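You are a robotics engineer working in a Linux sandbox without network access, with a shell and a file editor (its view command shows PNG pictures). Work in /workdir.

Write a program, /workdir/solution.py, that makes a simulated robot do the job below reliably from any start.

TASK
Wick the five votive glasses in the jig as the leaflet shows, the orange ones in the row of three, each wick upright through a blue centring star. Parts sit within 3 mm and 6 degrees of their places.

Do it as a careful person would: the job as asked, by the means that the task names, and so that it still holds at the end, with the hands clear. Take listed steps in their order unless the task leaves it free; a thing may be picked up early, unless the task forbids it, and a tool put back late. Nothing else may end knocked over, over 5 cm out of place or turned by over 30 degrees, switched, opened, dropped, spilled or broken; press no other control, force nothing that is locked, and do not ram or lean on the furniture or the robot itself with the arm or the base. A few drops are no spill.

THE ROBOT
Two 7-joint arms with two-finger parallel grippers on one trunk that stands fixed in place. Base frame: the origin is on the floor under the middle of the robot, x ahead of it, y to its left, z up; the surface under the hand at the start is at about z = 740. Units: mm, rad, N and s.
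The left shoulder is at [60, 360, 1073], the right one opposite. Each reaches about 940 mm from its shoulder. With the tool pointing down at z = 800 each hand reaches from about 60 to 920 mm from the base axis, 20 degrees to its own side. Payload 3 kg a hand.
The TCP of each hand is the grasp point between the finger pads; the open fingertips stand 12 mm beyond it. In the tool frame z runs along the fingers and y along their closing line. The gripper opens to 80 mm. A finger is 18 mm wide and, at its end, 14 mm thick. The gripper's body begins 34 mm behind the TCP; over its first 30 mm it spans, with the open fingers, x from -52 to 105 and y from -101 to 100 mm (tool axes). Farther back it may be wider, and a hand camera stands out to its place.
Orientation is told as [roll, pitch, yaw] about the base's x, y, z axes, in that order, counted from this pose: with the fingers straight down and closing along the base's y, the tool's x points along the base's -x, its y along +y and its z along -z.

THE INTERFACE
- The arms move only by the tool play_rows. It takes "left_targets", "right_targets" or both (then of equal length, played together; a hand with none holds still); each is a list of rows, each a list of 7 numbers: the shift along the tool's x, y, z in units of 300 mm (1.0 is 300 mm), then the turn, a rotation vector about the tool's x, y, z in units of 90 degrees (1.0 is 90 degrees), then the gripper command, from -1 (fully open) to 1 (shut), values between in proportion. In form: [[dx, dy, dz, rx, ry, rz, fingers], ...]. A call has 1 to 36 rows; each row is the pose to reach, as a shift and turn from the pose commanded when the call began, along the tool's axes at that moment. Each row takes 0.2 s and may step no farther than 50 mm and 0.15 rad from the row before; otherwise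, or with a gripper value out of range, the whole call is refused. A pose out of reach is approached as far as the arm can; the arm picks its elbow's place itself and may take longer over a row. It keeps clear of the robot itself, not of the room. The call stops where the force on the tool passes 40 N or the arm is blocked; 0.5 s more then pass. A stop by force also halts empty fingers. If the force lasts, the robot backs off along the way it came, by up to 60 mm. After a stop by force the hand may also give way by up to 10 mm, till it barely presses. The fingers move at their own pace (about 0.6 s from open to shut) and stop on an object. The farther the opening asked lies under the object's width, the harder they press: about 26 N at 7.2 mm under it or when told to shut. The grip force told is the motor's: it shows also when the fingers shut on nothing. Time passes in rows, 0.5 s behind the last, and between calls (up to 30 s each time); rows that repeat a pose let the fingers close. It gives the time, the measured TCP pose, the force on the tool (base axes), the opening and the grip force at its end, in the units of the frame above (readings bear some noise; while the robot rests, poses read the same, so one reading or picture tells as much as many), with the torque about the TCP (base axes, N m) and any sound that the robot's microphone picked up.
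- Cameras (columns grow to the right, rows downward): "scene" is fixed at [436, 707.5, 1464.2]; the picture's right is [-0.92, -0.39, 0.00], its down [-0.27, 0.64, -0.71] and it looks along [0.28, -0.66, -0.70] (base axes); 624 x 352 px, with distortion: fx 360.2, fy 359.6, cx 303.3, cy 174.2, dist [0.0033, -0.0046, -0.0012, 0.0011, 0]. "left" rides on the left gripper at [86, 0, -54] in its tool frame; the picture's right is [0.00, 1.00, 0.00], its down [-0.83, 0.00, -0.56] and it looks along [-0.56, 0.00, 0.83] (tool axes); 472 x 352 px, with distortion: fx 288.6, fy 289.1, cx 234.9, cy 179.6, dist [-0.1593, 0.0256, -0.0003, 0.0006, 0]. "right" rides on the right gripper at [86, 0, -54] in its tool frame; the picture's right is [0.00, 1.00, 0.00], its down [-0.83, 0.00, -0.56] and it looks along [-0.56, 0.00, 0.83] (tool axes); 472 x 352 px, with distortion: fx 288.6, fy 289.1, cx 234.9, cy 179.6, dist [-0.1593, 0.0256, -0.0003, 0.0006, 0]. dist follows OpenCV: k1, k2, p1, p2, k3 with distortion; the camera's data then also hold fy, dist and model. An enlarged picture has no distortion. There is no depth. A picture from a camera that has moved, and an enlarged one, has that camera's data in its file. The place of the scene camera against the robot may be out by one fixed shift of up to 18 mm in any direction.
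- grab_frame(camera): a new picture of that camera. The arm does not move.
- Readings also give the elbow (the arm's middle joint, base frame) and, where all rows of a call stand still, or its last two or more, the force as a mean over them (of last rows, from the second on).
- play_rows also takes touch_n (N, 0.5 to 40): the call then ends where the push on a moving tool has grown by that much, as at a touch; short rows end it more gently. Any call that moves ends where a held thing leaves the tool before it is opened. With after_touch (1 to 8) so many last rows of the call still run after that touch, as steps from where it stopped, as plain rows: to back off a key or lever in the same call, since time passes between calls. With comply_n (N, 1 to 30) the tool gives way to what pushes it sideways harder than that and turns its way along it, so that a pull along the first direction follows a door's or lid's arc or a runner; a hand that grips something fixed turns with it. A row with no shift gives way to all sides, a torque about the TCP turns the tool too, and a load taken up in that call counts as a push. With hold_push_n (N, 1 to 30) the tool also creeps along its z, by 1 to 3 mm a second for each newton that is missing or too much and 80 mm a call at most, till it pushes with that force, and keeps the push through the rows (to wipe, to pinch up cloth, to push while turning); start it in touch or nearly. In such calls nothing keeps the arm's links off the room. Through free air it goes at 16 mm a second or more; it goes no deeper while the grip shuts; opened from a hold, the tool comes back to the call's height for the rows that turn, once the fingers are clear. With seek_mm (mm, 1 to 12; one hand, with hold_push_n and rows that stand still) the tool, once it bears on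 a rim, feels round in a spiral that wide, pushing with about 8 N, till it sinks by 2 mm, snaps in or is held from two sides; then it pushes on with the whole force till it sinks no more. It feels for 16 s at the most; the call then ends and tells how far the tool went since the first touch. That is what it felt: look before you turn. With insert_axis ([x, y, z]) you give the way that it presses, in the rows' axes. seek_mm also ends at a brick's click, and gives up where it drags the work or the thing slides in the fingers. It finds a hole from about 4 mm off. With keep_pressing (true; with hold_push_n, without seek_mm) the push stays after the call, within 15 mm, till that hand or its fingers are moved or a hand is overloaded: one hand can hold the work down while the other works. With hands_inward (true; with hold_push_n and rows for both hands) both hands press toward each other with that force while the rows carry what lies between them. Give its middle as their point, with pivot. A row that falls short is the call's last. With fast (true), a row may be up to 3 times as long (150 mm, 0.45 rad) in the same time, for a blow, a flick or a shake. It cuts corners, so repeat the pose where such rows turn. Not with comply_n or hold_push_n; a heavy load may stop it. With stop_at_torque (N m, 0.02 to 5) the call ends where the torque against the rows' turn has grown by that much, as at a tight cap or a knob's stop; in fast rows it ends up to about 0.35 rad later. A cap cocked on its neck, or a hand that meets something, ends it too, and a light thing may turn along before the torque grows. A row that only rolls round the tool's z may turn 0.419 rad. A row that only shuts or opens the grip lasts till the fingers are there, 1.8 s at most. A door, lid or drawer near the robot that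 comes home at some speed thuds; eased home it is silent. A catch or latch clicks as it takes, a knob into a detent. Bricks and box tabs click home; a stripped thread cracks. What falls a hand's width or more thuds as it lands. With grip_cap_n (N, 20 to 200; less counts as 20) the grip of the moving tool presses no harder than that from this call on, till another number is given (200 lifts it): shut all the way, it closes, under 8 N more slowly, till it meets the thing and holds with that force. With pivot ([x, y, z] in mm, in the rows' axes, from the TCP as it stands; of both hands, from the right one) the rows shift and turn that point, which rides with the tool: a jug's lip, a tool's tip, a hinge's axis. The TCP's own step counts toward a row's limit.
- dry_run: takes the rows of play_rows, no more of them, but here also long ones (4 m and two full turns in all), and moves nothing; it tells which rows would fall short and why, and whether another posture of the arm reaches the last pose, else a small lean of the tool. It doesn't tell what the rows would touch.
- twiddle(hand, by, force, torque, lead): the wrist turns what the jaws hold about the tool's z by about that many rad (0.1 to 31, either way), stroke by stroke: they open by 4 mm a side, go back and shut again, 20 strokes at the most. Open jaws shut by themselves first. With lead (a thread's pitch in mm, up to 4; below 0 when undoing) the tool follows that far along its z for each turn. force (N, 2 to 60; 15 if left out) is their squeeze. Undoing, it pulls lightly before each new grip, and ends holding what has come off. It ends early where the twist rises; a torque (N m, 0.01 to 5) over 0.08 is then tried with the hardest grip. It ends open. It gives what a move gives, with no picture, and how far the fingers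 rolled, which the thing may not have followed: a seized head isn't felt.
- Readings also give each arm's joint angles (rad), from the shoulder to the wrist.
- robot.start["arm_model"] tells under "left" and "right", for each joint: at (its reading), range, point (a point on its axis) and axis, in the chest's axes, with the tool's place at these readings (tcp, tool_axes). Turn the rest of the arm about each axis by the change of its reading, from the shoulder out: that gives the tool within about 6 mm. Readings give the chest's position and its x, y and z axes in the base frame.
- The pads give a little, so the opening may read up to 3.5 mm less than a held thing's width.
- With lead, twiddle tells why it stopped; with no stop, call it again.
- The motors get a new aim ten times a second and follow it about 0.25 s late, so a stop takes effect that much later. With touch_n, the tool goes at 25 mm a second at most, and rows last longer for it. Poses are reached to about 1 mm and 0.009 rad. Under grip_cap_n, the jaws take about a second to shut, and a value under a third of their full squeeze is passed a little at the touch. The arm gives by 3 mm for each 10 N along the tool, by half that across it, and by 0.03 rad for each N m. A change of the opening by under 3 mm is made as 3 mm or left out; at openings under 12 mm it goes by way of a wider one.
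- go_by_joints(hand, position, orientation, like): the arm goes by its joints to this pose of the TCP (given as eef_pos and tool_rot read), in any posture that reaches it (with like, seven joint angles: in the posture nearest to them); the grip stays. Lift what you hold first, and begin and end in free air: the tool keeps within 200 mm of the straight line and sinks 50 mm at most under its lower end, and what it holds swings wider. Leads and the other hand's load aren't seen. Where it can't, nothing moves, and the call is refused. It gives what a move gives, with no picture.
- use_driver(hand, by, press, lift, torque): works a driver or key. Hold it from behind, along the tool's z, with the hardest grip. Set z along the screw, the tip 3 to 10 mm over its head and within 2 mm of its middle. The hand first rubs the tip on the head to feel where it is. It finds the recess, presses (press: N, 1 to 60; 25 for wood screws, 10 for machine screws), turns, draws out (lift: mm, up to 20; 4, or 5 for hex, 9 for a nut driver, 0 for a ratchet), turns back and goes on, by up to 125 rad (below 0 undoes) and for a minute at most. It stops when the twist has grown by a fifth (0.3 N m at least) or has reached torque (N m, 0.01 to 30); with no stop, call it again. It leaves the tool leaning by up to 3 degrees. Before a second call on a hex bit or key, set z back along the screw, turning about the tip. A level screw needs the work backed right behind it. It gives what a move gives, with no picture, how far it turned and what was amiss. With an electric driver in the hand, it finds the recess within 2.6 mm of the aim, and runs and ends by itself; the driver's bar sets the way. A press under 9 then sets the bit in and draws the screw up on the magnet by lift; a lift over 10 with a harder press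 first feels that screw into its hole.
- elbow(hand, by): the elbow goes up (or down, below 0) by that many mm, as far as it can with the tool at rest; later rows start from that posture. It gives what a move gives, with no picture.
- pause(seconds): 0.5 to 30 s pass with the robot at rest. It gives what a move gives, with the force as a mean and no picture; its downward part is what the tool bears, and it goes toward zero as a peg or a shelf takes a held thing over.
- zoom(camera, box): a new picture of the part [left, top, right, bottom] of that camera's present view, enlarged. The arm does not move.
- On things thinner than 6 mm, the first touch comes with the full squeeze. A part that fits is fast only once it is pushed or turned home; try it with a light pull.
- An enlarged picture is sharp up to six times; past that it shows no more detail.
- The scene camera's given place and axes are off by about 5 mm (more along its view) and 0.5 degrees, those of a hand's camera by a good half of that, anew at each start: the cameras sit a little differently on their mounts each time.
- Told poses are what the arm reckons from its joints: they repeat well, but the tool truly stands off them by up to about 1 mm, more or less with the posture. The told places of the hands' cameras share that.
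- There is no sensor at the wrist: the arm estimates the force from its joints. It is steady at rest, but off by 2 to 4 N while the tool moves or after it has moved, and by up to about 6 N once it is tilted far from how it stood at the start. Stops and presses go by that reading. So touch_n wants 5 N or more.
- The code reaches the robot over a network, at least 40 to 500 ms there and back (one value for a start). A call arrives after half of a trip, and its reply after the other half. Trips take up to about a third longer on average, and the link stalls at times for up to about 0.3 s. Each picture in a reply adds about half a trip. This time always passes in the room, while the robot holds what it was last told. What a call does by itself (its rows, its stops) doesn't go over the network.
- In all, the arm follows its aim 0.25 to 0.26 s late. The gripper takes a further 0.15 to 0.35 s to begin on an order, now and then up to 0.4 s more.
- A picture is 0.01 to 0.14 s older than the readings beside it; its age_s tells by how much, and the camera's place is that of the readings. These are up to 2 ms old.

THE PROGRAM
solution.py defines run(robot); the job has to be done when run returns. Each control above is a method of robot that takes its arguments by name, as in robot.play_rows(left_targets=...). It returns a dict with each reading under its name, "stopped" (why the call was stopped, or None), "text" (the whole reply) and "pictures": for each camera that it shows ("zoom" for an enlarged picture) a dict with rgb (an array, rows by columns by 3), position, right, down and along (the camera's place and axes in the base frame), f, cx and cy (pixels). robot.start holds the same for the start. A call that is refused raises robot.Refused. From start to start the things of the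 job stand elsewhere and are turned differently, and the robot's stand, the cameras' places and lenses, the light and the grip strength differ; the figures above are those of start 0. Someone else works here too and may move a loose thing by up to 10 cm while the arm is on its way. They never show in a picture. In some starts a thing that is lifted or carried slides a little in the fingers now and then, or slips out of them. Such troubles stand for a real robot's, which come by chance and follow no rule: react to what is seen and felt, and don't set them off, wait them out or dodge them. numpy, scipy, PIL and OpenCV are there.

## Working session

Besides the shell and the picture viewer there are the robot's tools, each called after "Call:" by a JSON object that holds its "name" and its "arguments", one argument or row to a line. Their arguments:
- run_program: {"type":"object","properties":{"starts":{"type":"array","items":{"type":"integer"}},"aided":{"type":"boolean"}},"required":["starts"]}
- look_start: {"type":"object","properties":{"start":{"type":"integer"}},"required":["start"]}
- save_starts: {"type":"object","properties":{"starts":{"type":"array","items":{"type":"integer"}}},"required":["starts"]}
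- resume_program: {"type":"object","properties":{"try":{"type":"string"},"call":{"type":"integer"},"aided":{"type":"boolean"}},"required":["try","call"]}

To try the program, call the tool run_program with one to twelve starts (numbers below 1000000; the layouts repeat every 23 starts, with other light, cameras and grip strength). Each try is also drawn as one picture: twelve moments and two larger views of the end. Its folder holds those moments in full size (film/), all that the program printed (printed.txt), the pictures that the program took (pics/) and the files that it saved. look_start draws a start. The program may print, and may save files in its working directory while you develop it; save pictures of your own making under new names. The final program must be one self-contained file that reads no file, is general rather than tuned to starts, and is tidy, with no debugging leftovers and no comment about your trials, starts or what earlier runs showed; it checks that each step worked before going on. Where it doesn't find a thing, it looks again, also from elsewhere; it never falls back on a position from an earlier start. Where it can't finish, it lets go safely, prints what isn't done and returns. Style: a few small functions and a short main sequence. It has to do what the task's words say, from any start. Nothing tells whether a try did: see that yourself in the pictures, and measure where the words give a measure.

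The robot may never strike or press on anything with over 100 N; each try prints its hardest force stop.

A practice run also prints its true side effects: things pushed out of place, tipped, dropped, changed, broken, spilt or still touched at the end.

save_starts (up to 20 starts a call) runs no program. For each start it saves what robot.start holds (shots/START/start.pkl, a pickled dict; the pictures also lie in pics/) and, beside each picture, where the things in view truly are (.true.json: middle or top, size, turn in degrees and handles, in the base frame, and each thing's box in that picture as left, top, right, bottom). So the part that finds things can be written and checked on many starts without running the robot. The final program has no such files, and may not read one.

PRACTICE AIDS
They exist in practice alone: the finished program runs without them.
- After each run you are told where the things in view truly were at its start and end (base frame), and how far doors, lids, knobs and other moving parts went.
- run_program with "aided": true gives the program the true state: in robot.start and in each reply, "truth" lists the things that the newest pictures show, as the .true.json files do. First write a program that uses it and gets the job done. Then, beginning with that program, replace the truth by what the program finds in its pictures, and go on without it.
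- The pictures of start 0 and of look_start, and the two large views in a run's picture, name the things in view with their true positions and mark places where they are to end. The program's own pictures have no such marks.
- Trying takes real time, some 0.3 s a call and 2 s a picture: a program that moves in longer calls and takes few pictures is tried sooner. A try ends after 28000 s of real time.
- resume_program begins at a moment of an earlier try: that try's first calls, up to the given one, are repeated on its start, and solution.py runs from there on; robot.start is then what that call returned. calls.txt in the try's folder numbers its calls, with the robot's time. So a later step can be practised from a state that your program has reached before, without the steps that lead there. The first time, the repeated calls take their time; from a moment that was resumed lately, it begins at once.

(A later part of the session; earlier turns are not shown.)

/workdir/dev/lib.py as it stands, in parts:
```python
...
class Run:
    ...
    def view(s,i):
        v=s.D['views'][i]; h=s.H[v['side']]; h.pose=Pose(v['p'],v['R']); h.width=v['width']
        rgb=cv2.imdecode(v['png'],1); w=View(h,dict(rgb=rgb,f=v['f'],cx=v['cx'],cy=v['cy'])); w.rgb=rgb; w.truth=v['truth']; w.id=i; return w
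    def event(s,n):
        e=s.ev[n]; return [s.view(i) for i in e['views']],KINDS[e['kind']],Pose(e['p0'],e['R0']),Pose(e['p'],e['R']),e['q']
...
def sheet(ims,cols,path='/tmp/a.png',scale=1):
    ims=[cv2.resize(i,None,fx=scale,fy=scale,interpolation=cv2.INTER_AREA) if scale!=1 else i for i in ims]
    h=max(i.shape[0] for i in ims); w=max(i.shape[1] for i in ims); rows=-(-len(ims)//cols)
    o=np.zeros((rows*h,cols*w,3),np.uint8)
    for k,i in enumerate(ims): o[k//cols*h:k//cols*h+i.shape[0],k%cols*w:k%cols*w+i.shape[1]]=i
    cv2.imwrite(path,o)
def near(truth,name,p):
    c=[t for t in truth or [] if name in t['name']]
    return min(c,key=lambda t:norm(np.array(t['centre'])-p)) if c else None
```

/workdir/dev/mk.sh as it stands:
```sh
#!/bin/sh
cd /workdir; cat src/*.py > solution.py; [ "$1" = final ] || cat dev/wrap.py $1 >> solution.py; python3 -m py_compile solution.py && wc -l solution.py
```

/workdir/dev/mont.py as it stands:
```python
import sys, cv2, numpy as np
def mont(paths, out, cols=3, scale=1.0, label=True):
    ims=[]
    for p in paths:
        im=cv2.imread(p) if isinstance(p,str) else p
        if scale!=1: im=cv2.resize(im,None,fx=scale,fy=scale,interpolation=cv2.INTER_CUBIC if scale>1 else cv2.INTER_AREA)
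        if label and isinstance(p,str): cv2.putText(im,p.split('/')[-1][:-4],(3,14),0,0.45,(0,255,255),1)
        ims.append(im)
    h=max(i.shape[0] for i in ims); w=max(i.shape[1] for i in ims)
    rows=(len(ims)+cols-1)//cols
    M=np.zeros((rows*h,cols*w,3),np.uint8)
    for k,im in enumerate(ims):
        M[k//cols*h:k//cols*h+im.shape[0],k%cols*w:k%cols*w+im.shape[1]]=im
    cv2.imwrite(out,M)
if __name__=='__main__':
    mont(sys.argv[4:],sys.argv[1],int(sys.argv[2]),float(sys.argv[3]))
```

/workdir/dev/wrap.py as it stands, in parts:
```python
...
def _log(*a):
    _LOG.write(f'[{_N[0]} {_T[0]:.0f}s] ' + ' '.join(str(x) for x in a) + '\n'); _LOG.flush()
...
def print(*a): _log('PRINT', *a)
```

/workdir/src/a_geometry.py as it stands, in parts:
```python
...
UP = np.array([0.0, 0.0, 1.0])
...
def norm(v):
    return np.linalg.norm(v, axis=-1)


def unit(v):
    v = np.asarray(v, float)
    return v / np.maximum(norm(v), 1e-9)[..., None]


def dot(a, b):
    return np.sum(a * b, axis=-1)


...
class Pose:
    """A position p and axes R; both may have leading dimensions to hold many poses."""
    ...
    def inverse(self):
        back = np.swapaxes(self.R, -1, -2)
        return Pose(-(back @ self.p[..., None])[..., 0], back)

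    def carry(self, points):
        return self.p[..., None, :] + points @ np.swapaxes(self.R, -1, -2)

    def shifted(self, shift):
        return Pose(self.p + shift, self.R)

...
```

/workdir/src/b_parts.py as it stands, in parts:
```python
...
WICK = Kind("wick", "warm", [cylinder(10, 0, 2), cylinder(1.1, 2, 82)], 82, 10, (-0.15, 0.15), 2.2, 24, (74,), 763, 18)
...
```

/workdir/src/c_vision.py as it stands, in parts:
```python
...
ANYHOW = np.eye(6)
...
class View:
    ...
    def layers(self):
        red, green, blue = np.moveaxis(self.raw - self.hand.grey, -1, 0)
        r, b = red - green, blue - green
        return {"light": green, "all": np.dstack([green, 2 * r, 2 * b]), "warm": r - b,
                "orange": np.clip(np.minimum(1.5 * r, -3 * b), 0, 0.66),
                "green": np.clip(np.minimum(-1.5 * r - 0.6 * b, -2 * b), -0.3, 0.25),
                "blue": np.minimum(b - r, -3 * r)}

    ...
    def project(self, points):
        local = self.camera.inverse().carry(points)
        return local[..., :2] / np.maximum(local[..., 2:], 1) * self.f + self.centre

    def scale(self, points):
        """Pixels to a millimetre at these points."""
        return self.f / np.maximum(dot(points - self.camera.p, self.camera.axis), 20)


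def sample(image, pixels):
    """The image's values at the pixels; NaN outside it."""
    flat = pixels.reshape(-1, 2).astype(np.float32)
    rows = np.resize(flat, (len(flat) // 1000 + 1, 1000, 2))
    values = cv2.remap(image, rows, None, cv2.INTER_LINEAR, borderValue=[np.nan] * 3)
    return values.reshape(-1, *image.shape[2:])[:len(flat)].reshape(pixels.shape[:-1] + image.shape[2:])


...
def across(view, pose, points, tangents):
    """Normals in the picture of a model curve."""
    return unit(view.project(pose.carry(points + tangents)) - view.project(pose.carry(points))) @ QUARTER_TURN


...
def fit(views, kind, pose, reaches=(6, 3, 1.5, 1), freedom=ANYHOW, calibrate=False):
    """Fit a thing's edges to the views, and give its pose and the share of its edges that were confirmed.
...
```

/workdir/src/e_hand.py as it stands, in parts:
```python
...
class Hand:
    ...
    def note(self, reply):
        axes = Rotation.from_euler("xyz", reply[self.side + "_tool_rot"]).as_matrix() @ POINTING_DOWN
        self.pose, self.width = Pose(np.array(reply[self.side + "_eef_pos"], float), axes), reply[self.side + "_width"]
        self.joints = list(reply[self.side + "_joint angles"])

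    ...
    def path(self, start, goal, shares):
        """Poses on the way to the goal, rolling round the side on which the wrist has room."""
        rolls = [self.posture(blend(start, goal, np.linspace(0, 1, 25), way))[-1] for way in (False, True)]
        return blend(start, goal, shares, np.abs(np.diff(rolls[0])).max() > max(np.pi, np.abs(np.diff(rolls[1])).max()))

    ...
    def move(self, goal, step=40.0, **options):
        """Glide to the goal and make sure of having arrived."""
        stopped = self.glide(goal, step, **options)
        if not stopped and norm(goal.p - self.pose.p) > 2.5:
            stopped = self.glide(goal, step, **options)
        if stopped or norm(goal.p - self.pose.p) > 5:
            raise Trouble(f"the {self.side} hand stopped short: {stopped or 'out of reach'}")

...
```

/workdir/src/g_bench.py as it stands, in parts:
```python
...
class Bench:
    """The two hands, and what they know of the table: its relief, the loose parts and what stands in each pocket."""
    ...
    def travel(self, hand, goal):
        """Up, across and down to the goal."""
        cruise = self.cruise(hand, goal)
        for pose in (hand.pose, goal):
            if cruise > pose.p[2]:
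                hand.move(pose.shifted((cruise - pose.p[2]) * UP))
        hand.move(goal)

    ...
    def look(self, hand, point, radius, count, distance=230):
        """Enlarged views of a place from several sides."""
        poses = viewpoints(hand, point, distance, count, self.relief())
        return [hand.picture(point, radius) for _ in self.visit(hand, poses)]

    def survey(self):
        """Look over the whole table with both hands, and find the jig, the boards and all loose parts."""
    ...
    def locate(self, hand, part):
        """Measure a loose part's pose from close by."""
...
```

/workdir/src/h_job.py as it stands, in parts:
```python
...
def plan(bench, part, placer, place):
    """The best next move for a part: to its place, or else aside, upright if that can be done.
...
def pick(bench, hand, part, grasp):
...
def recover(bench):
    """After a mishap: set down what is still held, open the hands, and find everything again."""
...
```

View /workdir/runs/017_start0/film.png

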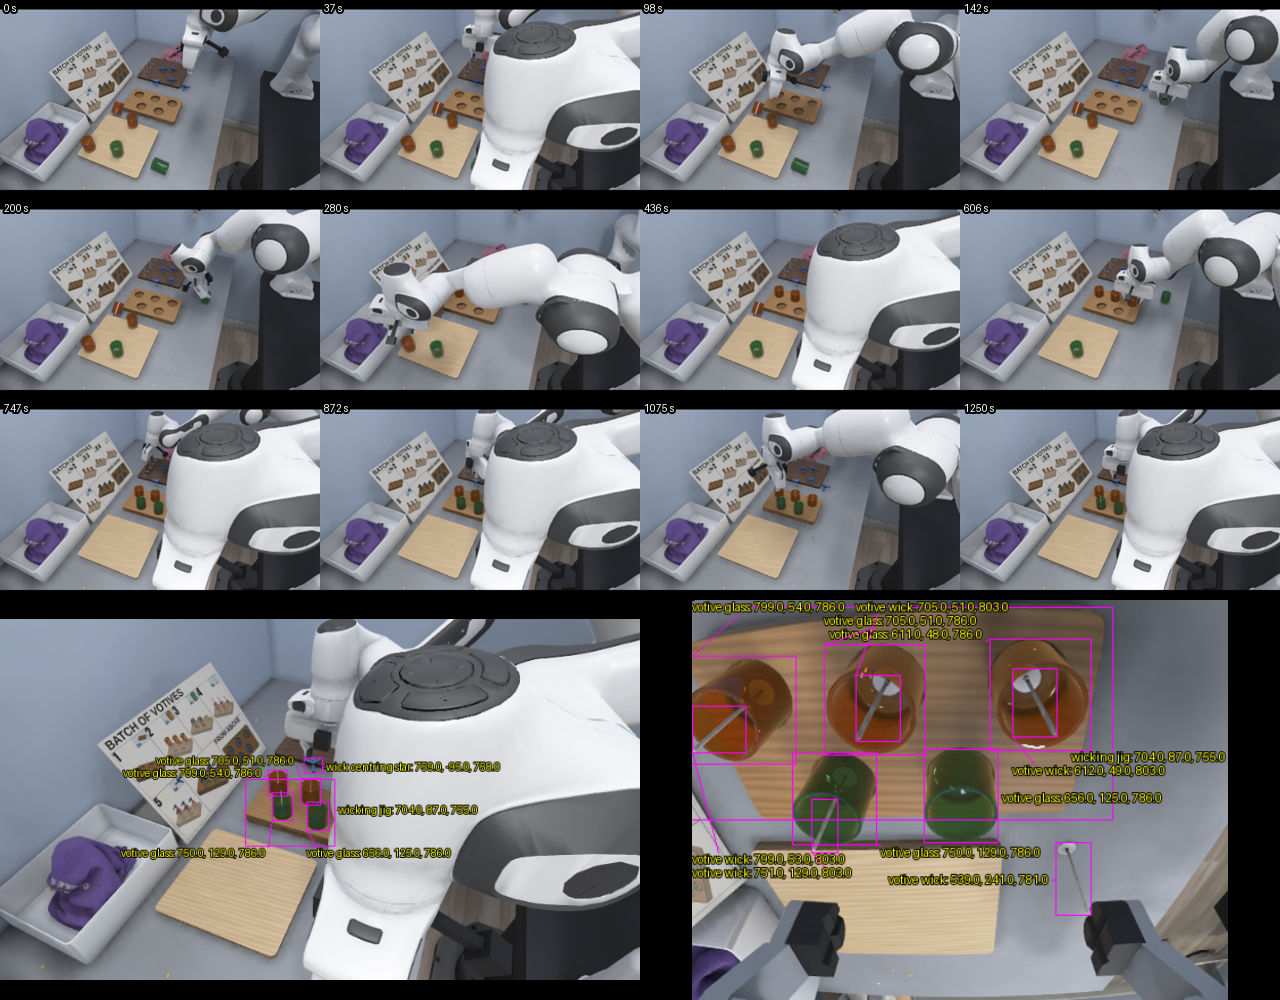

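```bash
cd /workdir; dev/lg 017_start0 '^.594 ' | grep -v '   \. \| \. play\|play' | head -50 | cut -c1-200
```

```text
[594 976s] recognise#240 wick v [170, 171, 172] [858.2 -133.1 751.6] ax[-0.4 -1.4 100 ] yaw-0.6 d [1 0.8 0.6] q0.85 err [-0 -0.7 0.6] tilt 0.8/0
[594 976s] PICK right wick [858.2 -133.1 751.6] ax[-0.4 -1.4 100 ] yaw-0.6 tool [857.8 -134.2 825.6] ax[33.5 9.8 -93.7] yaw-165.9 theta 20
[596 979s] fit#241 wick v [173] [858.2 -132.9 751.6] ax[-0.4 -1.4 100 ] yaw-0.6 d [0.1 0.2 0 ] q0.91 
[599 983s] fit#242 wick v [174] [857.4 -133.2 752.3] ax[-0.4 -1.3 100 ] yaw-0.2 d [-0 0.1 -0 ] q0.96 
[599 983s] HOLD wick foot moved [0 0.1 0 ] turn [-0 -0 -0] err [-0.8 -0.7 1.3] tilt 0.8/0 prior err [-0.8 -0.8 1.3] tilt 0.8/0
[599 983s] PUT right 144 goals [460 -60 740] ax[0 0 100] yaw0.0
[603 990s]  go_b r 0 [540.4, 240.6, 950.3] [-0 -20 90] w 1.5 F [-0.1, 1.0, -2.4] 
[605 992s] fit#243 wick v [175] [540.2 239.9 769 ] ax[-0.2 0 100 ] yaw75.1 d [-0.2 -0.2 -0.3] q0.95 
[605 992s] HOLD wick foot moved [0.3 0.2 0.2] turn [0 -0 0] err [0.1 -1.1 1 ] tilt 0.1/1 prior err [0.4 -0.9 1.3] tilt 0.1/1
[608 998s] ADVANCE slot 3 count 2
[616 1012s]  go_b l 0 [746.4, 147.1, 944.5] [-0 4 -90] w 79.4 F [2.7, 0.0, 1.3] 
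[618 1014s] fit#244 jig v [176, 177] [704 87.3 740 ] ax[0 0 100] yaw-178.4 d [0.5 -0.1 0 ] q0.69 
[618 1014s] fit#245 green glass v [176, 177] [750.1 128.9 756 ] ax[0 0 100] yaw-178.4 d [0.3 0.3 -0.5] q0.94 
[618 1014s] fit#246 wick v [176, 177] [750 126.6 763 ] ax[0 0 100] yaw-178.4 d [-0.1 -2.3 0 ] q0.34 
[618 1014s] recognise#247 wick v [176, 177] [747.4 121.1 770.5] ax[38 30.9 87.2] yaw-178.5 d [-13.7 -7.7 7.5] q0.57 err [-36 80.8 3.3] tilt 29.3/0
[626 1025s] recognise#248 wick v [178, 179, 180] [538.5 241.1 740.2] ax[0.2 -1.4 100 ] yaw73.5 d [-1.5 1.1 0.2] q0.47 err [-0.5 -0.5 0.2] tilt 0.8/0
[626 1025s] !! TROUBLE in advance the wick is not where it was seen
[626 1025s] PRINT the wick is not where it was seen
[626 1025s] RECOVER 
[630 1032s]  go_b l 0 [621.0, 50.5, 1120.9] [-1 20 0] w 79.4 F [1.2, 0.2, 2.0] 
[646 1049s]  go_b r 0 [719.5, -300.6, 990.5] [0 -6 0] w 80.2 F [0.9, 0.4, -1.4] 
[651 1054s] fit#249 jig v [186, 187, 188, 189, 190] [704.5 86.5 740 ] ax[0 0 100] yaw-178.6 d [0 0 0] q0.69 
[651 1054s] fit#250 jig v [181, 182, 183, 184, 185] [703.5 87.4 740 ] ax[0 0 100] yaw-178.4 d [0 0 0] q0.73 
[651 1054s] fit#251 board v [181, 182, 183, 184, 185, 186, 187, 188, 189, 190] [748.7 347.1 740 ] ax[0 0 100] yaw1.6 d [0.7 0.1 0 ] q0.68 
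[651 1054s] fit#252 board v [181, 182, 183, 184, 185, 186, 187, 188, 189, 190] [757.3 -225.6 740 ] ax[0 0 100] yaw-0.2 d [0.3 0.4 0 ] q0.77 
[651 1054s] recognise#253 orange glass v [181, 183, 185, 187, 189, 190] [815 28.5 767.2] ax[-34.6 49.1 79.9] yaw-141.1 d [19 -23.9 3.2] q0.22 
[651 1054s] recognise#254 orange glass v [181, 182, 183, 185, 186, 187, 189, 190] [699 43.5 759.6] ax[12.9 14.2 98.1] yaw148.4 d [-9 -8.9 2.6] q0.17 
[651 1054s] recognise#255 orange glass v [181, 182, 183, 186, 187, 190] [606.3 61.5 760.2] ax[9.9 -24.9 96.3] yaw-23.6 d [-9.7 1.1 -10.8] q0.22 
[651 1054s] recognise#256 orange glass v [181, 182, 183, 186, 187, 190] [620.7 31.4 790.4] ax[-68.1 -11 -72.4] yaw98.7 d [8.7 15 26.4] q0.16 
[651 1054s] recognise#257 green glass v [181, 182, 183, 184, 185, 186, 190] [662.3 122.7 756.6] ax[-12.3 5.3 99.1] yaw-164.1 d [6.3 -1.7 -14.4] q0.18 
[651 1054s] recognise#258 green glass v [181, 182, 183, 184, 185, 186, 187, 189, 190] [745.1 143.5 764.9] ax[37 -72.9 57.6] yaw155.1 d [-6.9 15.1 0.9] q0.05 
[651 1054s] recognise#259 wick v [181, 182, 183, 186, 187, 190] [611.4 47.8 773.5] ax[1.9 3.3 99.9] yaw9.1 d [-4.6 -8.6 4.8] q0.43 err [0.2 0.2 11.4] tilt 2.2/0
[651 1054s] recognise#260 wick v [181, 183, 185, 187, 189, 190] [799.1 52.1 762.3] ax[0.4 0.2 100 ] yaw57.5 d [-0.9 -0.3 -6.4] q0.47 err [0.2 -0.8 0.3] tilt 0.2/0
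[651 1054s] recognise#261 wick v [181, 182, 183, 186, 187, 189, 190] [705 49.7 762.6] ax[1.7 1.5 100 ] yaw18.2 d [1 1.3 -6.1] q0.55 err [0.7 -0.7 0.6] tilt 1.3/0
[651 1054s] recognise#262 wick v [186, 187, 188, 189] [856.8 -317.4 750.5] ax[2.1 -0.8 100 ] yaw-104.1 d [-11.2 2.2 -2.5] q0.61 err [-0.3 -0.7 -0.5] tilt 1.3/0
[651 1054s] recognise#263 wick v [186, 187, 188, 189] [839 -223.7 750.8] ax[-19.7 -6.3 97.8] yaw0.8 d [11 3.9 -2.2] q0.20 
[651 1054s] recognise#264 wick v [182, 186, 187, 188, 189, 190] [819 -168.3 745.5] ax[11.3 -8.4 99 ] yaw-28.5 d [-5 3.3 -7.5] q0.19 
[651 1054s] recognise#265 wick v [181, 186, 187, 188, 189] [798.4 -261.8 759.8] ax[19.1 4.7 98 ] yaw3.5 d [-5.6 -2.2 6.8] q0.24 
[651 1054s] recognise#266 wick v [182, 186, 187, 188, 189] [815.9 -198.2 758.7] ax[-0.8 -6.7 99.8] yaw-0.6 d [-4.1 5.4 5.7] q0.16 
[651 1054s] recognise#267 wick v [182, 183, 186, 187, 188, 189, 190] [790 -157.1 752.1] ax[10.7 -2.9 99.4] yaw-3.8 d [-10 -1.5 -0.9] q0.11 
[651 1054s] recognise#268 wick v [181, 186, 187, 188, 189, 190] [772.9 -299.4 747.2] ax[-27.1 9.5 95.8] yaw1.9 d [4.9 -3.8 -5.8] q0.13 
[651 1054s] recognise#269 wick v [186, 187, 188, 189] [794.1 -224.8 749.9] ax[11.8 -10.4 98.8] yaw-155.9 d [-5.9 6.8 -3.1] q0.23 
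[651 1054s] recognise#270 wick v [181, 182, 186, 187, 188, 189, 190] [790.6 -175.9 752.5] ax[4.6 2.1 99.9] yaw19.5 d [6.6 -0.3 -0.5] q0.16 
[651 1054s] recognise#271 star v [181, 182, 183, 186, 187, 190] [590.3 -128.1 738 ] ax[-4.4 -1.4 99.9] yaw120.1 d [2.3 -0.4 -5 ] q0.53 err [-0.1 -0.8 -1.4] tilt 2.6/0 spin 1.1
[651 1054s] recognise#272 star v [181, 182, 183, 186, 187, 188, 189, 190] [682.4 -139.2 753.1] ax[-0.6 -1 100 ] yaw125.7 d [2.4 0.4 -3.9] q0.48 err [-0 -0.5 -0.5] tilt 0.7/0 spin -0.3
[651 1054s] recognise#273 star v [181, 182, 183, 186, 187, 188, 189, 190] [762.4 -104.3 749 ] ax[-10.6 31.2 94.4] yaw26.2 d [2.4 -4.7 -1 ] q0.49 err [-0.1 -1.4 -0.8] tilt 19.2/20 spin 0.2
[651 1054s] recognise#274 star v [181, 186, 187, 188, 189, 190] [708.9 -247.7 754.5] ax[-2.1 1.8 100 ] yaw105.0 d [0.9 -0.1 -2.5] q0.46 err [-0.5 -0.9 0.9] tilt 1.6/0 spin 0.0
[651 1054s] recognise#275 star v [181, 182, 186, 187, 188, 189, 190] [767.7 -225.6 754.1] ax[-0.7 -0.8 100 ] yaw30.4 d [-4.3 2 4.1] q0.49 err [0 -0.6 -0.4] tilt 0.6/0 spin 0.4
[651 1054s] ADVANCE slot 3 count 2
[658 1075s] fit#276 jig v [191, 192] [703.9 87.1 740 ] ax[0 0 100] yaw-178.4 d [0.4 -0.2 0 ] q0.61 
```

```bash
cd /workdir/dev; cat > /tmp/v.py <<'E'
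from lib import *
r=Run('017_start0')
V,k,p0,p,q=r.event(248)
ims=[cv2.cvtColor(v.rgb,cv2.COLOR_RGB2BGR) for v in V]
ims+=[cv2.cvtColor(r.view(i).rgb,cv2.COLOR_RGB2BGR) for i in (182,183,190)]
sheet(ims,3)
print([v.rgb.shape for v in V],[v.f for v in V])
E
PYTHONPATH=. python3 /tmp/v.py
```

```text
Traceback (most recent call last):
  File "/tmp/v.py", line 1, in <module>
    from lib import *
  File "/workdir/dev/lib.py", line 3, in <module>
    exec(compile(''.join(open(f).read() for f in sorted(glob.glob('/workdir/src/*.py'))),'all','exec'))
    ~~~~^^^^^^^^^^^^^^^^^^^^^^^^^^^^^^^^^^^^^^^^^^^^^^^^^^^^^^^^^^^^^^^^^^^^^^^^^^^^^^^^^^^^^^^^^^^^^^^
  File "all", line 6, in <module>
    LENS=Pose(np.array([86.0, 0, -54]), Rotation.from_matrix([[0, -0.8267, -0.5627], [1, 0, 0], [0, -0.5627, 0.8267]]).as_matrix())
    ^^^^^^^^^^
ModuleNotFoundError: No module named 'cv2'
```

View /tmp/a.png

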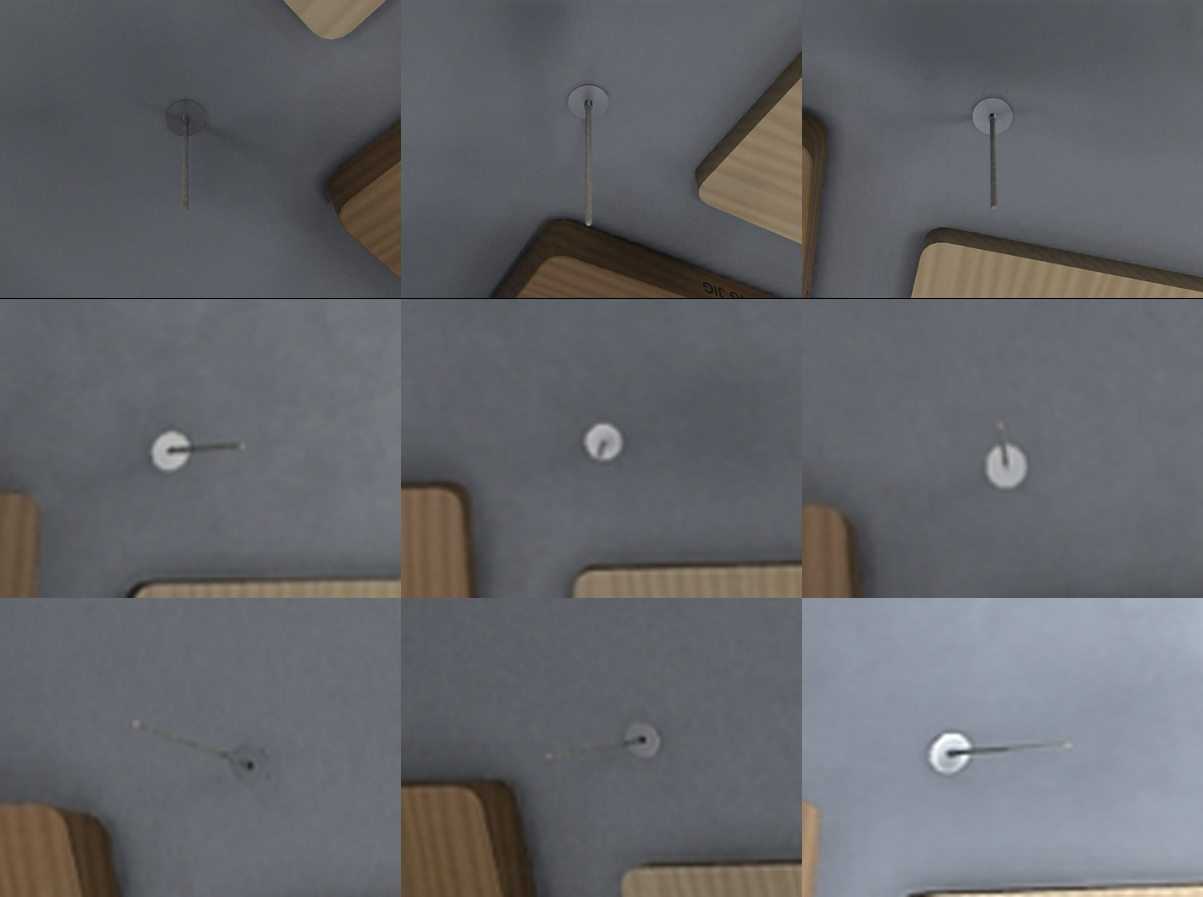

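```bash
cd /workdir/dev; cat > t24.py <<'E'
from lib import *
import collections
for run in ('017_start0','017_start2','017_start5','017_start10','017_start12','017_start8'):
    r=Run(run); cnt=0
    for n,e in enumerate(r.ev):
        if e['kind']=='wick' and e['fn']=='recognise' and len(e['views'])==3 and e['q']>0.45 and r.D['views'][e['views'][0]]['f']>400:
            cnt+=1
            if e['p'][2]>745 and cnt>1: continue
            V,k,p0,p,q=r.event(n)
            for v in V:
                stem=np.outer(np.arange(20,75,1.),UP); px=v.project(p.carry(stem)); nn=across(v,p,stem,UP); hw=1.3*v.scale(p.p)+1.5
                m,l,rr=(np.nanmedian(sample(v.layers['all'],px+s*nn*hw),axis=0) for s in (0,-1,1))
                print(run[4:],n,p.p.round(),f'q{q:.2f} hw{hw:.1f}','mid',m,'side',(l+rr)/2)
E
python3 t24.py
```

```text
start0 199 [ 858. -225.  752.] q0.83 hw4.7 mid [ 4.55  0.1  -0.12] side [ 4.51  0.32 -0.26]
start0 199 [ 858. -225.  752.] q0.83 hw4.7 mid [ 4.47  0.08 -0.09] side [ 4.58  0.32 -0.26]
start0 199 [ 858. -225.  752.] q0.83 hw4.7 mid [ 5.    0.14 -0.21] side [ 4.8   0.2  -0.15]
start0 207 [460. 242. 740.] q0.56 hw4.5 mid [ 4.14  0.06 -0.12] side [ 4.68  0.02 -0.04]
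start0 207 [460. 242. 740.] q0.56 hw4.5 mid [ 4.51  0.09 -0.16] side [ 4.62  0.05 -0.07]
start0 207 [460. 242. 740.] q0.56 hw4.5 mid [ 4.3   0.1  -0.18] side [ 4.38  0.03 -0.03]
start0 248 [538. 241. 740.] q0.47 hw4.5 mid [ 4.44  0.1  -0.17] side [ 4.4   0.03 -0.04]
start0 248 [538. 241. 740.] q0.47 hw4.6 mid [ 4.51  0.08 -0.16] side [ 4.59  0.04 -0.07]
start0 248 [538. 241. 740.] q0.47 hw4.5 mid [ 4.24  0.07 -0.12] side [ 4.64  0.03 -0.06]
start0 288 [459. 241. 740.] q0.69 hw4.6 mid [ 4.61  0.09 -0.17] side [ 4.49  0.02 -0.04]
start0 288 [459. 241. 740.] q0.69 hw4.6 mid [ 4.51  0.07 -0.14] side [ 4.71  0.04 -0.07]
start0 288 [459. 241. 740.] q0.69 hw4.6 mid [ 4.07  0.05 -0.1 ] side [ 4.55  0.02 -0.03]
start2 85 [ 758. -270.  752.] q0.96 hw4.6 mid [4.39 0.02 0.  ] side [ 4.46  0.24 -0.16]
start2 85 [ 758. -270.  752.] q0.96 hw4.6 mid [ 4.49  0.11 -0.11] side [ 4.45  0.3  -0.22]
start2 85 [ 758. -270.  752.] q0.96 hw4.6 mid [ 4.86  0.14 -0.17] side [ 4.28  0.27 -0.19]
start5 83 [808. -82. 751.] q0.66 hw4.8 mid [ 4.77  0.12 -0.16] side [ 4.63  0.21 -0.17]
start5 83 [808. -82. 751.] q0.66 hw4.9 mid [ 4.69  0.16 -0.21] side [ 4.37  0.38 -0.29]
start5 83 [808. -82. 751.] q0.66 hw4.8 mid [ 4.61  0.12 -0.16] side [ 4.59  0.08 -0.13]
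start10 113 [ 807. -175.  752.] q0.86 hw4.7 mid [ 4.33  0.1  -0.1 ] side [ 4.4   0.32 -0.26]
start10 113 [ 807. -175.  752.] q0.86 hw4.6 mid [ 4.57  0.03 -0.04] side [ 4.41  0.2  -0.14]
start10 113 [ 807. -175.  752.] q0.86 hw4.7 mid [ 4.36  0.17 -0.15] side [ 4.36  0.33 -0.28]
start12 121 [ 757. -225.  752.] q0.98 hw4.6 mid [ 4.31  0.03 -0.01] side [ 4.35  0.25 -0.17]
start12 121 [ 757. -225.  752.] q0.98 hw4.6 mid [ 4.3   0.09 -0.11] side [ 4.23  0.29 -0.24]
start12 121 [ 757. -225.  752.] q0.98 hw4.6 mid [ 4.78  0.14 -0.2 ] side [ 4.21  0.27 -0.23]
start8 92 [ 758. -133.  753.] q0.95 hw4.6 mid [ 4.85  0.11 -0.16] side [ 4.29  0.27 -0.22]
start8 92 [ 758. -133.  753.] q0.95 hw4.6 mid [ 4.45  0.07 -0.09] side [ 4.61  0.2  -0.17]
start8 92 [ 758. -133.  753.] q0.95 hw4.6 mid [ 4.47  0.06 -0.08] side [ 4.5   0.21 -0.16]
```

```bash
cd /workdir/dev; cat > x_drop.py <<'E'

def _run(robot):
    bench = Bench(robot); recover(bench)
    jig = bench.right.jig
    spots = [np.array([520., -60, 740]), np.array([500., 60, 740]), jig.p + [0, -20, 30], np.array([bench.far_edge - 200, -250, 754]), np.array([620., 235, 754])]
    wicks = [p for p in bench.loose if p.kind is WICK]
    for spot, high in zip(spots, (45, 90, 45, 60, 60)):
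        try:
            part = [p for p in bench.loose if p.kind is WICK and p.pose.p[0] > bench.far_edge - 70][0]; hand = bench.right
            bench.locate(hand, part)
            hand, grasp, goals = plan(bench, part, hand, None)
            pick(bench, hand, part, grasp)
            tool = Pose(spot + (74 + high) * UP, hand.pose.R)
            way = unit((tool.p - hand.pose.p) * [1, 1, 0])
            bench.travel(hand, tool.shifted(-90 * way))
            local = hand.pose.inverse() @ tool[None][[0] * 5].shifted(np.outer([-75, -45, -15, 15, 30], way))
            rows = np.c_[local.p / 300, np.zeros((5, 3)), [1, 0.4, 0.4, 0.4, 0.4]]
            hand.note(robot.play_rows(right_targets=rows.tolist())); hand.load = None; hand.opening = 24
            hand.move(hand.pose.shifted(40 * UP))
            _log('DROPPED at', spot)
            bench.look(hand, spot, 130, 3, 260)
            _log('TRUTH', [(t['centre'], t['tilt'], t['yaw']) for t in _TRUTH[-1] if t['name'] == 'votive wick'])
        except Trouble as e:
            _log('!!', e); recover(bench)
    bench.survey()
E
cd ..; dev/mk.sh dev/x_drop.py
```

```text
1180 solution.py
```

Call:
{"name": "run_program", "arguments": {
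  "starts": [0,12],
  "aided": true
}}

```text
start 0: the program ran to its end; ended at 373 s after 232 calls; force stops 0; side effects: none; picture: runs/018_start0/film.png
truly, at the start (base frame, mm): wicking jig middle [704.0, 87.0, 755.0], turned -178.0 degrees; votive glass middle [852.0, 193.0, 777.0], turned 133.0 degrees; votive wick middle [858.0, -133.0, 792.0], turned 90.0 degrees; wick centring star middle [759.0, -95.0, 758.0], turned 26.0 degrees; votive glass middle [852.0, 423.0, 784.0], turned -162.0 degrees; votive wick middle [858.0, -179.0, 792.0], turned 90.0 degrees; wick centring star middle [773.0, -225.0, 765.0], turned -90.0 degrees; votive glass middle [741.0, 241.0, 784.0], turned 93.0 degrees; votive wick middle [858.0, -225.0, 792.0], turned 90.0 degrees; wick centring star middle [704.0, -248.0, 764.0], turned 105.0 degrees; votive glass middle [729.0, 397.0, 784.0], turned 180.0 degrees; votive wick middle [858.0, -271.0, 792.0], turned 90.0 degrees; wick centring star middle [678.0, -142.0, 764.0], turned 126.0 degrees; votive glass middle [543.0, 387.0, 765.0], turned 87.0 degrees; votive wick middle [858.0, -317.0, 792.0], turned 90.0 degrees; wick centring star middle [590.0, -122.0, 750.0], turned -1.0 degrees
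truly, at the end (base frame, mm): wicking jig middle [704.0, 87.0, 755.0], turned -178.0 degrees; votive glass middle [852.0, 193.0, 777.0], turned 133.0 degrees; votive wick middle [636.0, 212.0, 781.0], turned 88.0 degrees; wick centring star middle [759.0, -95.0, 758.0], turned 26.0 degrees; votive glass middle [852.0, 423.0, 784.0], turned -162.0 degrees; votive wick middle [737.0, 16.0, 811.0], turned 90.0 degrees; wick centring star middle [774.0, -225.0, 765.0], turned -90.0 degrees; votive glass middle [741.0, 241.0, 784.0], turned 93.0 degrees; votive wick middle [545.0, -71.0, 781.0], turned 91.0 degrees; wick centring star middle [704.0, -248.0, 764.0], turned 105.0 degrees; votive glass middle [729.0, 397.0, 784.0], turned 180.0 degrees; votive wick middle [757.0, -215.0, 764.0], turned -44.0 degrees; wick centring star middle [678.0, -142.0, 764.0], turned 126.0 degrees; votive glass middle [543.0, 387.0, 765.0], turned 87.0 degrees; votive wick middle [520.0, 41.0, 781.0], turned 90.0 degrees; wick centring star middle [590.0, -122.0, 750.0], turned -1.0 degrees

start 12: the program ran to its end; ended at 323 s after 222 calls; force stops 0; side effects: none; picture: runs/018_start12/film.png
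truly, at the start (base frame, mm): wicking jig middle [628.0, 65.0, 755.0], turned -90.0 degrees; votive glass middle [766.0, 280.0, 784.0], turned -174.0 degrees; votive wick middle [758.0, -133.0, 792.0], turned 90.0 degrees; wick centring star middle [696.0, -138.0, 765.0], turned 143.0 degrees; votive glass middle [700.0, 495.0, 777.0], turned -139.0 degrees; votive wick middle [758.0, -179.0, 792.0], turned 90.0 degrees; wick centring star middle [687.0, -226.0, 765.0], turned 78.0 degrees; votive glass middle [680.0, 333.0, 784.0], turned 151.0 degrees; votive wick middle [758.0, -225.0, 792.0], turned 90.0 degrees; wick centring star middle [695.0, -306.0, 765.0], turned -1.0 degrees; votive glass middle [759.0, 366.0, 784.0], turned 114.0 degrees; votive wick middle [758.0, -271.0, 792.0], turned 90.0 degrees; wick centring star middle [463.0, -98.0, 750.0], turned 153.0 degrees; votive glass middle [443.0, 277.0, 765.0], turned -91.0 degrees; votive wick middle [758.0, -317.0, 792.0], turned 90.0 degrees; wick centring star middle [584.0, -265.0, 764.0], turned -90.0 degrees
truly, at the end (base frame, mm): wicking jig middle [628.0, 65.0, 755.0], turned -90.0 degrees; votive glass middle [766.0, 280.0, 784.0], turned -174.0 degrees; votive wick middle [552.0, 22.0, 811.0], turned 87.0 degrees; wick centring star middle [696.0, -138.0, 765.0], turned 143.0 degrees; votive glass middle [700.0, 495.0, 777.0], turned -139.0 degrees; votive wick middle [514.0, -96.0, 746.0], turned 100.0 degrees; wick centring star middle [687.0, -226.0, 765.0], turned 78.0 degrees; votive glass middle [680.0, 333.0, 784.0], turned 151.0 degrees; votive wick middle [601.0, -212.0, 760.0], turned 50.0 degrees; wick centring star middle [695.0, -306.0, 765.0], turned -1.0 degrees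; votive glass middle [759.0, 366.0, 784.0], turned 114.0 degrees; votive wick middle [643.0, 8.0, 811.0], turned 87.0 degrees; wick centring star middle [463.0, -98.0, 750.0], turned 153.0 degrees; votive glass middle [443.0, 277.0, 765.0], turned -91.0 degrees; votive wick middle [633.0, 188.0, 811.0], turned 90.0 degrees; wick centring star middle [584.0, -265.0, 764.0], turned -90.0 degrees
```

```bash
cd /workdir/dev; grep -h 'TRUTH\|DROPPED\|!!' ../runs/018_start*/log.txt | cut -c1-220; cat > /tmp/v.py <<'E'
import sys; sys.path.insert(0,'/workdir/dev')
from lib import *
ims=[]
for run,spots in (('018_start0',[(757,-215,764)]),('018_start12',[(514,-96,746),(601,-212,760)])):
    r=Run(run)
    for s in spots:
        ids=[i for i,v in enumerate(r.D['views']) if any(t['name']=='votive wick' and norm(np.array(t['centre'])-s)<4 for t in v['truth'] or [])]
        print(run,s,ids)
        for i in ids[:3]: ims.append(cv2.cvtColor(r.view(i).rgb,cv2.COLOR_RGB2BGR))
sheet(ims,3)
E
python3 /tmp/v.py
```

```text
[73 122s] DROPPED at [520. -60. 740.]
[83 137s] TRUTH [([858.0, -133.0, 792.0], 0, 90.0), ([858.0, -179.0, 792.0], 0, 90.0), ([545.0, -71.0, 781.0], 0, 91.0), ([858.0, -271.0, 792.0], 0, 90.0), ([858.0, -317.0, 792.0], 0, 90.0)]
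[108 179s] DROPPED at [500.  60. 740.]
[116 190s] TRUTH [([858.0, -133.0, 792.0], 0, 90.0), ([858.0, -179.0, 792.0], 0, 90.0), ([545.0, -71.0, 781.0], 0, 91.0), ([858.0, -271.0, 792.0], 0, 90.0), ([520.0, 41.0, 781.0], 0, 90.0)]
[137 224s] DROPPED at [704.19  66.47 770.  ]
[146 236s] TRUTH [([858.0, -133.0, 792.0], 0, 90.0), ([737.0, 16.0, 811.0], 0, 90.0), ([545.0, -71.0, 781.0], 0, 91.0), ([858.0, -271.0, 792.0], 0, 90.0), ([520.0, 41.0, 781.0], 0, 90.0)]
[167 272s] DROPPED at [ 697.79 -250.    754.  ]
[174 282s] TRUTH [([858.0, -133.0, 792.0], 0, 90.0), ([737.0, 16.0, 811.0], 0, 90.0), ([545.0, -71.0, 781.0], 0, 91.0), ([757.0, -215.0, 764.0], 89, -44.0), ([520.0, 41.0, 781.0], 0, 90.0)]
[197 322s] DROPPED at [620. 235. 754.]
[205 333s] TRUTH [([636.0, 212.0, 781.0], 0, 88.0), ([737.0, 16.0, 811.0], 0, 90.0), ([545.0, -71.0, 781.0], 0, 91.0), ([757.0, -215.0, 764.0], 89, -44.0), ([520.0, 41.0, 781.0], 0, 90.0)]
[73 114s] DROPPED at [520. -60. 740.]
[82 128s] TRUTH [([758.0, -133.0, 792.0], 0, 90.0), ([514.0, -96.0, 746.0], 96, 100.0), ([758.0, -225.0, 792.0], 0, 90.0), ([758.0, -271.0, 792.0], 0, 90.0), ([758.0, -317.0, 792.0], 0, 90.0)]
[101 155s] DROPPED at [500.  60. 740.]
[111 170s] TRUTH [([552.0, 22.0, 811.0], 0, 87.0), ([514.0, -96.0, 746.0], 96, 100.0), ([758.0, -225.0, 792.0], 0, 90.0), ([758.0, -271.0, 792.0], 0, 90.0), ([758.0, -317.0, 792.0], 0, 90.0)]
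[132 201s] DROPPED at [627.77  44.57 770.  ]
[142 215s] TRUTH [([552.0, 22.0, 811.0], 0, 87.0), ([514.0, -96.0, 746.0], 96, 100.0), ([758.0, -225.0, 792.0], 0, 90.0), ([643.0, 8.0, 811.0], 0, 87.0), ([758.0, -317.0, 792.0], 0, 90.0)]
[161 242s] DROPPED at [ 597.55 -250.    754.  ]
[170 256s] TRUTH [([552.0, 22.0, 811.0], 0, 87.0), ([514.0, -96.0, 746.0], 96, 100.0), ([601.0, -212.0, 760.0], 96, 50.0), ([643.0, 8.0, 811.0], 0, 87.0), ([758.0, -317.0, 792.0], 0, 90.0)]
[189 282s] DROPPED at [620. 235. 754.]
[197 292s] TRUTH [([552.0, 22.0, 811.0], 0, 87.0), ([514.0, -96.0, 746.0], 96, 100.0), ([601.0, -212.0, 760.0], 96, 50.0), ([643.0, 8.0, 811.0], 0, 87.0), ([633.0, 188.0, 811.0], 0, 90.0)]
018_start0 (757, -215, 764) [47, 48, 49, 50, 51, 52, 53, 54, 55, 56, 57, 58, 59, 60, 61, 62, 63, 64, 65, 66, 67]
018_start12 (514, -96, 746) [23, 24, 25, 26, 27, 28, 29, 30, 31, 32, 33, 34, 35, 36, 37, 38, 39, 40, 41, 42, 43, 44, 45, 46, 47, 48, 49, 50, 51, 52, 53, 54, 55, 56, 57, 58, 59, 60, 61, 62, 63, 64, 65, 66, 67]
018_start12 (601, -212, 760) [47, 48, 49, 50, 51, 52, 53, 54, 55, 56, 57, 58, 59, 60, 61, 62, 63, 64, 65, 66, 67]
```

View /tmp/a.png

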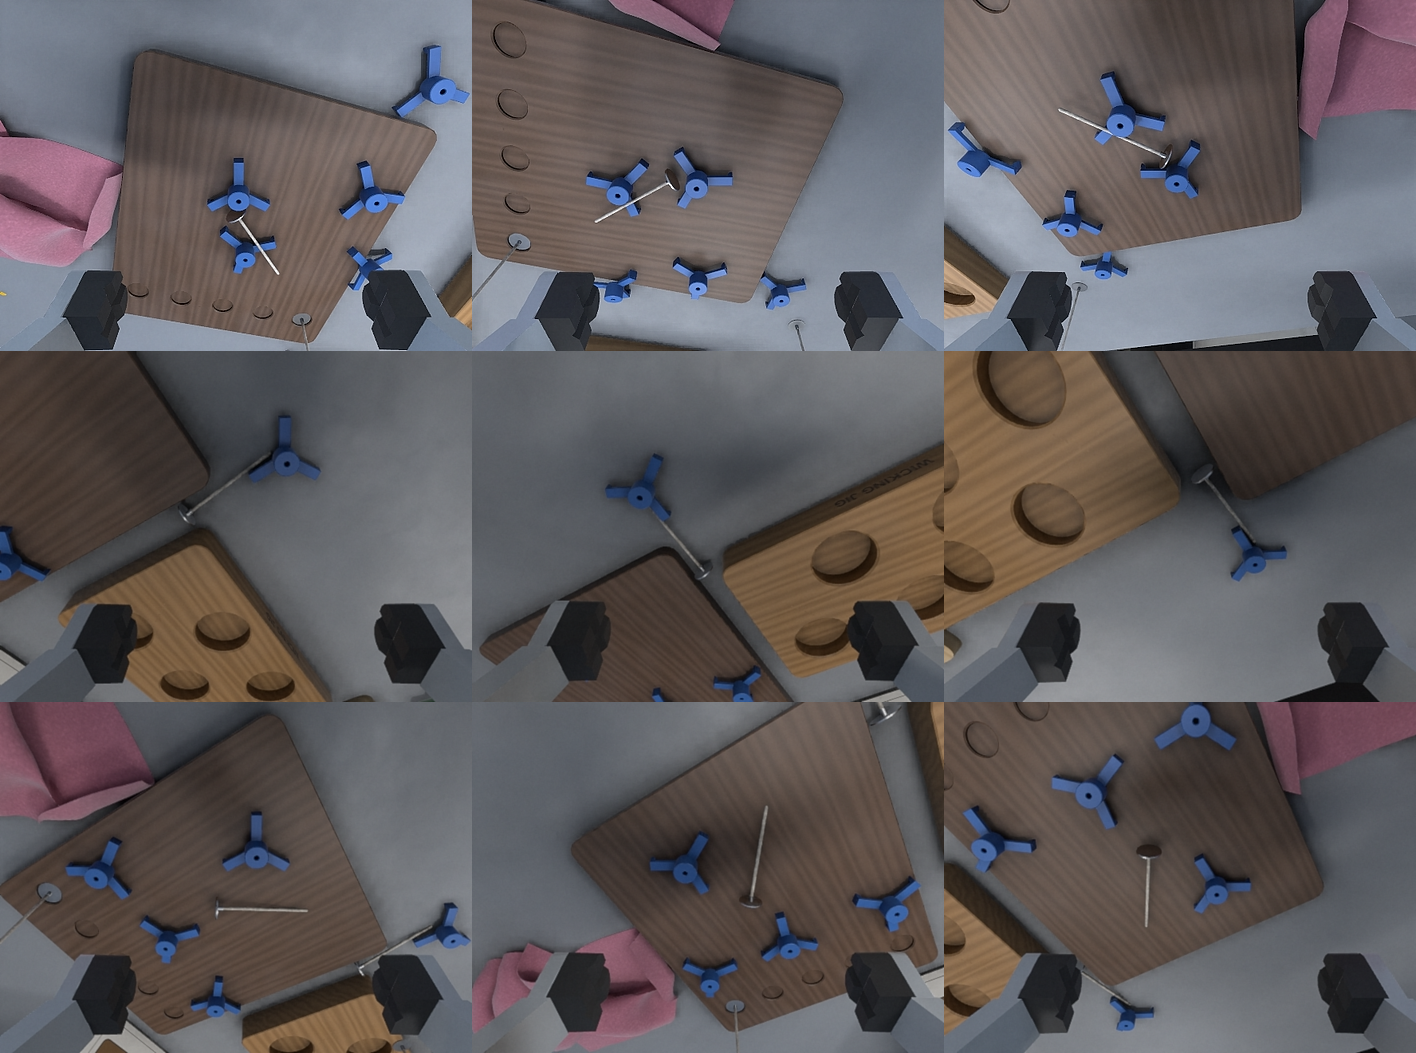

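```bash
cd /workdir/dev; cat > t25.py <<'E'
from lib import *
import lib, collections
def mk(tint,tol,gain,w=1):
    def ridge(image, half_width, pale=False):
        def gauge(pixels, normals):
            middle, left, right = (sample(image, pixels + side * normals * half_width) for side in (0, -1, 1))
            W=np.array([w if pale else 1,1,1],np.float32)
            a,b=(middle-left)*W,(middle-right)*W
            strength = np.minimum(norm(a), norm(b)) * np.maximum(dot(unit(a), unit(b)), 0)
            if not pale: return strength
            return gain * strength * (norm(middle[..., 1:]-tint) < np.minimum(norm(left[..., 1:]-tint), norm(right[..., 1:]-tint)) + tol)
        return gauge
    return ridge
T=np.array([0.1,-0.15])
VAR={'old':mk(0,.12,.6),'t.08g1':mk(T,.08,1),'t.03g1':mk(T,.03,1),'t.08g.6':mk(T,.08,.6),'t.05g1w.5':mk(T,.05,1,.5),'t.12g1w.5':mk(T,.12,1,.5)}
res=collections.defaultdict(list)
for run in ('017_start0','017_start2','017_start5','017_start7','017_start11','016_start3'):
    r=Run(run)
    for n,e in enumerate(r.ev):
        if e['kind']!='wick': continue
        f=r.D['views'][e['views'][0]]['f']
        if e['fn']=='recognise' and len(e['views'])==3 and f>400:
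            V,k,p0,p,q=r.event(n); t=near(V[-1].truth,'votive wick',p.p+41*UP)
            for name,g in VAR.items():
                lib.ridge=g
                if norm(t['centre']-p.p-41*UP)<8:
                    pp,qq=fit(V,k,p.shifted([2,-2,0]),(6,3,1.5,1,1)); res['loc '+('table' if p.p[2]<745 else 'board'),name].append(qq); res['locerr',name].append(norm((pp.p+41*pp.axis-t['centre'])[:2]))
        elif e['fn']=='fit' and len(e['views'])==2:
            V,k,p0,p,q=r.event(n); t=near(V[-1].truth,'votive wick',p0.p+41*UP); there=t and norm(t['centre']-p0.p-41*UP)<5
            for name,g in VAR.items():
                lib.ridge=g
                pp,qq=fit(V,k,p0,(5,3,1.5,1,1),ANYHOW[:2]); res['jig there' if there else 'jig none',name].append(qq)
                if there: res['jigerr',name].append(norm((pp.p-t['centre'])[:2]))
for k,v in sorted(res.items()): print(k,len(v),np.percentile(v,[0,5,50,95,100]))
E
time python3 t25.py
```

```text
('jig none', 'old') 32 [0.12 0.15 0.32 0.44 0.47]
('jig none', 't.03g1') 32 [0.15 0.21 0.32 0.42 0.43]
('jig none', 't.05g1w.5') 32 [0.15 0.22 0.35 0.42 0.45]
('jig none', 't.08g.6') 32 [0.12 0.15 0.29 0.39 0.41]
('jig none', 't.08g1') 32 [0.19 0.24 0.39 0.45 0.48]
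('jig none', 't.12g1w.5') 32 [0.2  0.27 0.42 0.49 0.51]
('jig there', 'old') 68 [0.58 0.71 0.88 0.94 0.95]
('jig there', 't.03g1') 68 [0.59 0.74 0.89 0.95 0.96]
('jig there', 't.05g1w.5') 68 [0.61 0.75 0.89 0.96 0.97]
('jig there', 't.08g.6') 68 [0.58 0.74 0.89 0.95 0.96]
('jig there', 't.08g1') 68 [0.59 0.76 0.9  0.96 0.96]
('jig there', 't.12g1w.5') 68 [0.59 0.76 0.9  0.96 0.97]
('jigerr', 'old') 68 [0.1  0.21 0.73 1.93 2.57]
('jigerr', 't.03g1') 68 [0.1  0.19 0.73 1.94 2.56]
('jigerr', 't.05g1w.5') 68 [0.11 0.18 0.73 1.94 2.55]
('jigerr', 't.08g.6') 68 [0.09 0.19 0.72 1.94 2.57]
('jigerr', 't.08g1') 68 [0.1  0.19 0.72 1.94 2.57]
('jigerr', 't.12g1w.5') 68 [0.11 0.18 0.72 1.94 2.56]
('loc board', 'old') 30 [0.67 0.75 0.84 0.96 0.99]
('loc board', 't.03g1') 30 [0.75 0.79 0.89 0.96 0.98]
('loc board', 't.05g1w.5') 30 [0.75 0.76 0.91 0.96 0.97]
('loc board', 't.08g.6') 30 [0.73 0.75 0.91 0.96 0.97]
('loc board', 't.08g1') 30 [0.73 0.75 0.91 0.97 0.98]
('loc board', 't.12g1w.5') 30 [0.72 0.75 0.92 0.97 0.97]
('loc table', 'old') 5 [0.47 0.49 0.56 0.79 0.81]
('loc table', 't.03g1') 5 [0.61 0.66 0.9  0.94 0.94]
('loc table', 't.05g1w.5') 5 [0.62 0.68 0.91 0.96 0.97]
('loc table', 't.08g.6') 5 [0.61 0.65 0.89 0.94 0.94]
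('loc table', 't.08g1') 5 [0.61 0.65 0.89 0.94 0.94]
('loc table', 't.12g1w.5') 5 [0.62 0.68 0.91 0.96 0.97]
('locerr', 'old') 35 [0.14 0.2  0.65 1.78 1.9 ]
('locerr', 't.03g1') 35 [0.05 0.2  0.58 2.15 2.34]
('locerr', 't.05g1w.5') 35 [0.1  0.15 0.53 2.08 2.31]
('locerr', 't.08g.6') 35 [0.05 0.16 0.62 1.85 2.26]
('locerr', 't.08g1') 35 [0.05 0.17 0.62 1.86 2.26]
('locerr', 't.12g1w.5') 35 [0.1  0.15 0.56 2.07 2.3 ]
real	0m22.885s
user	0m22.906s
sys	0m0.140s
```

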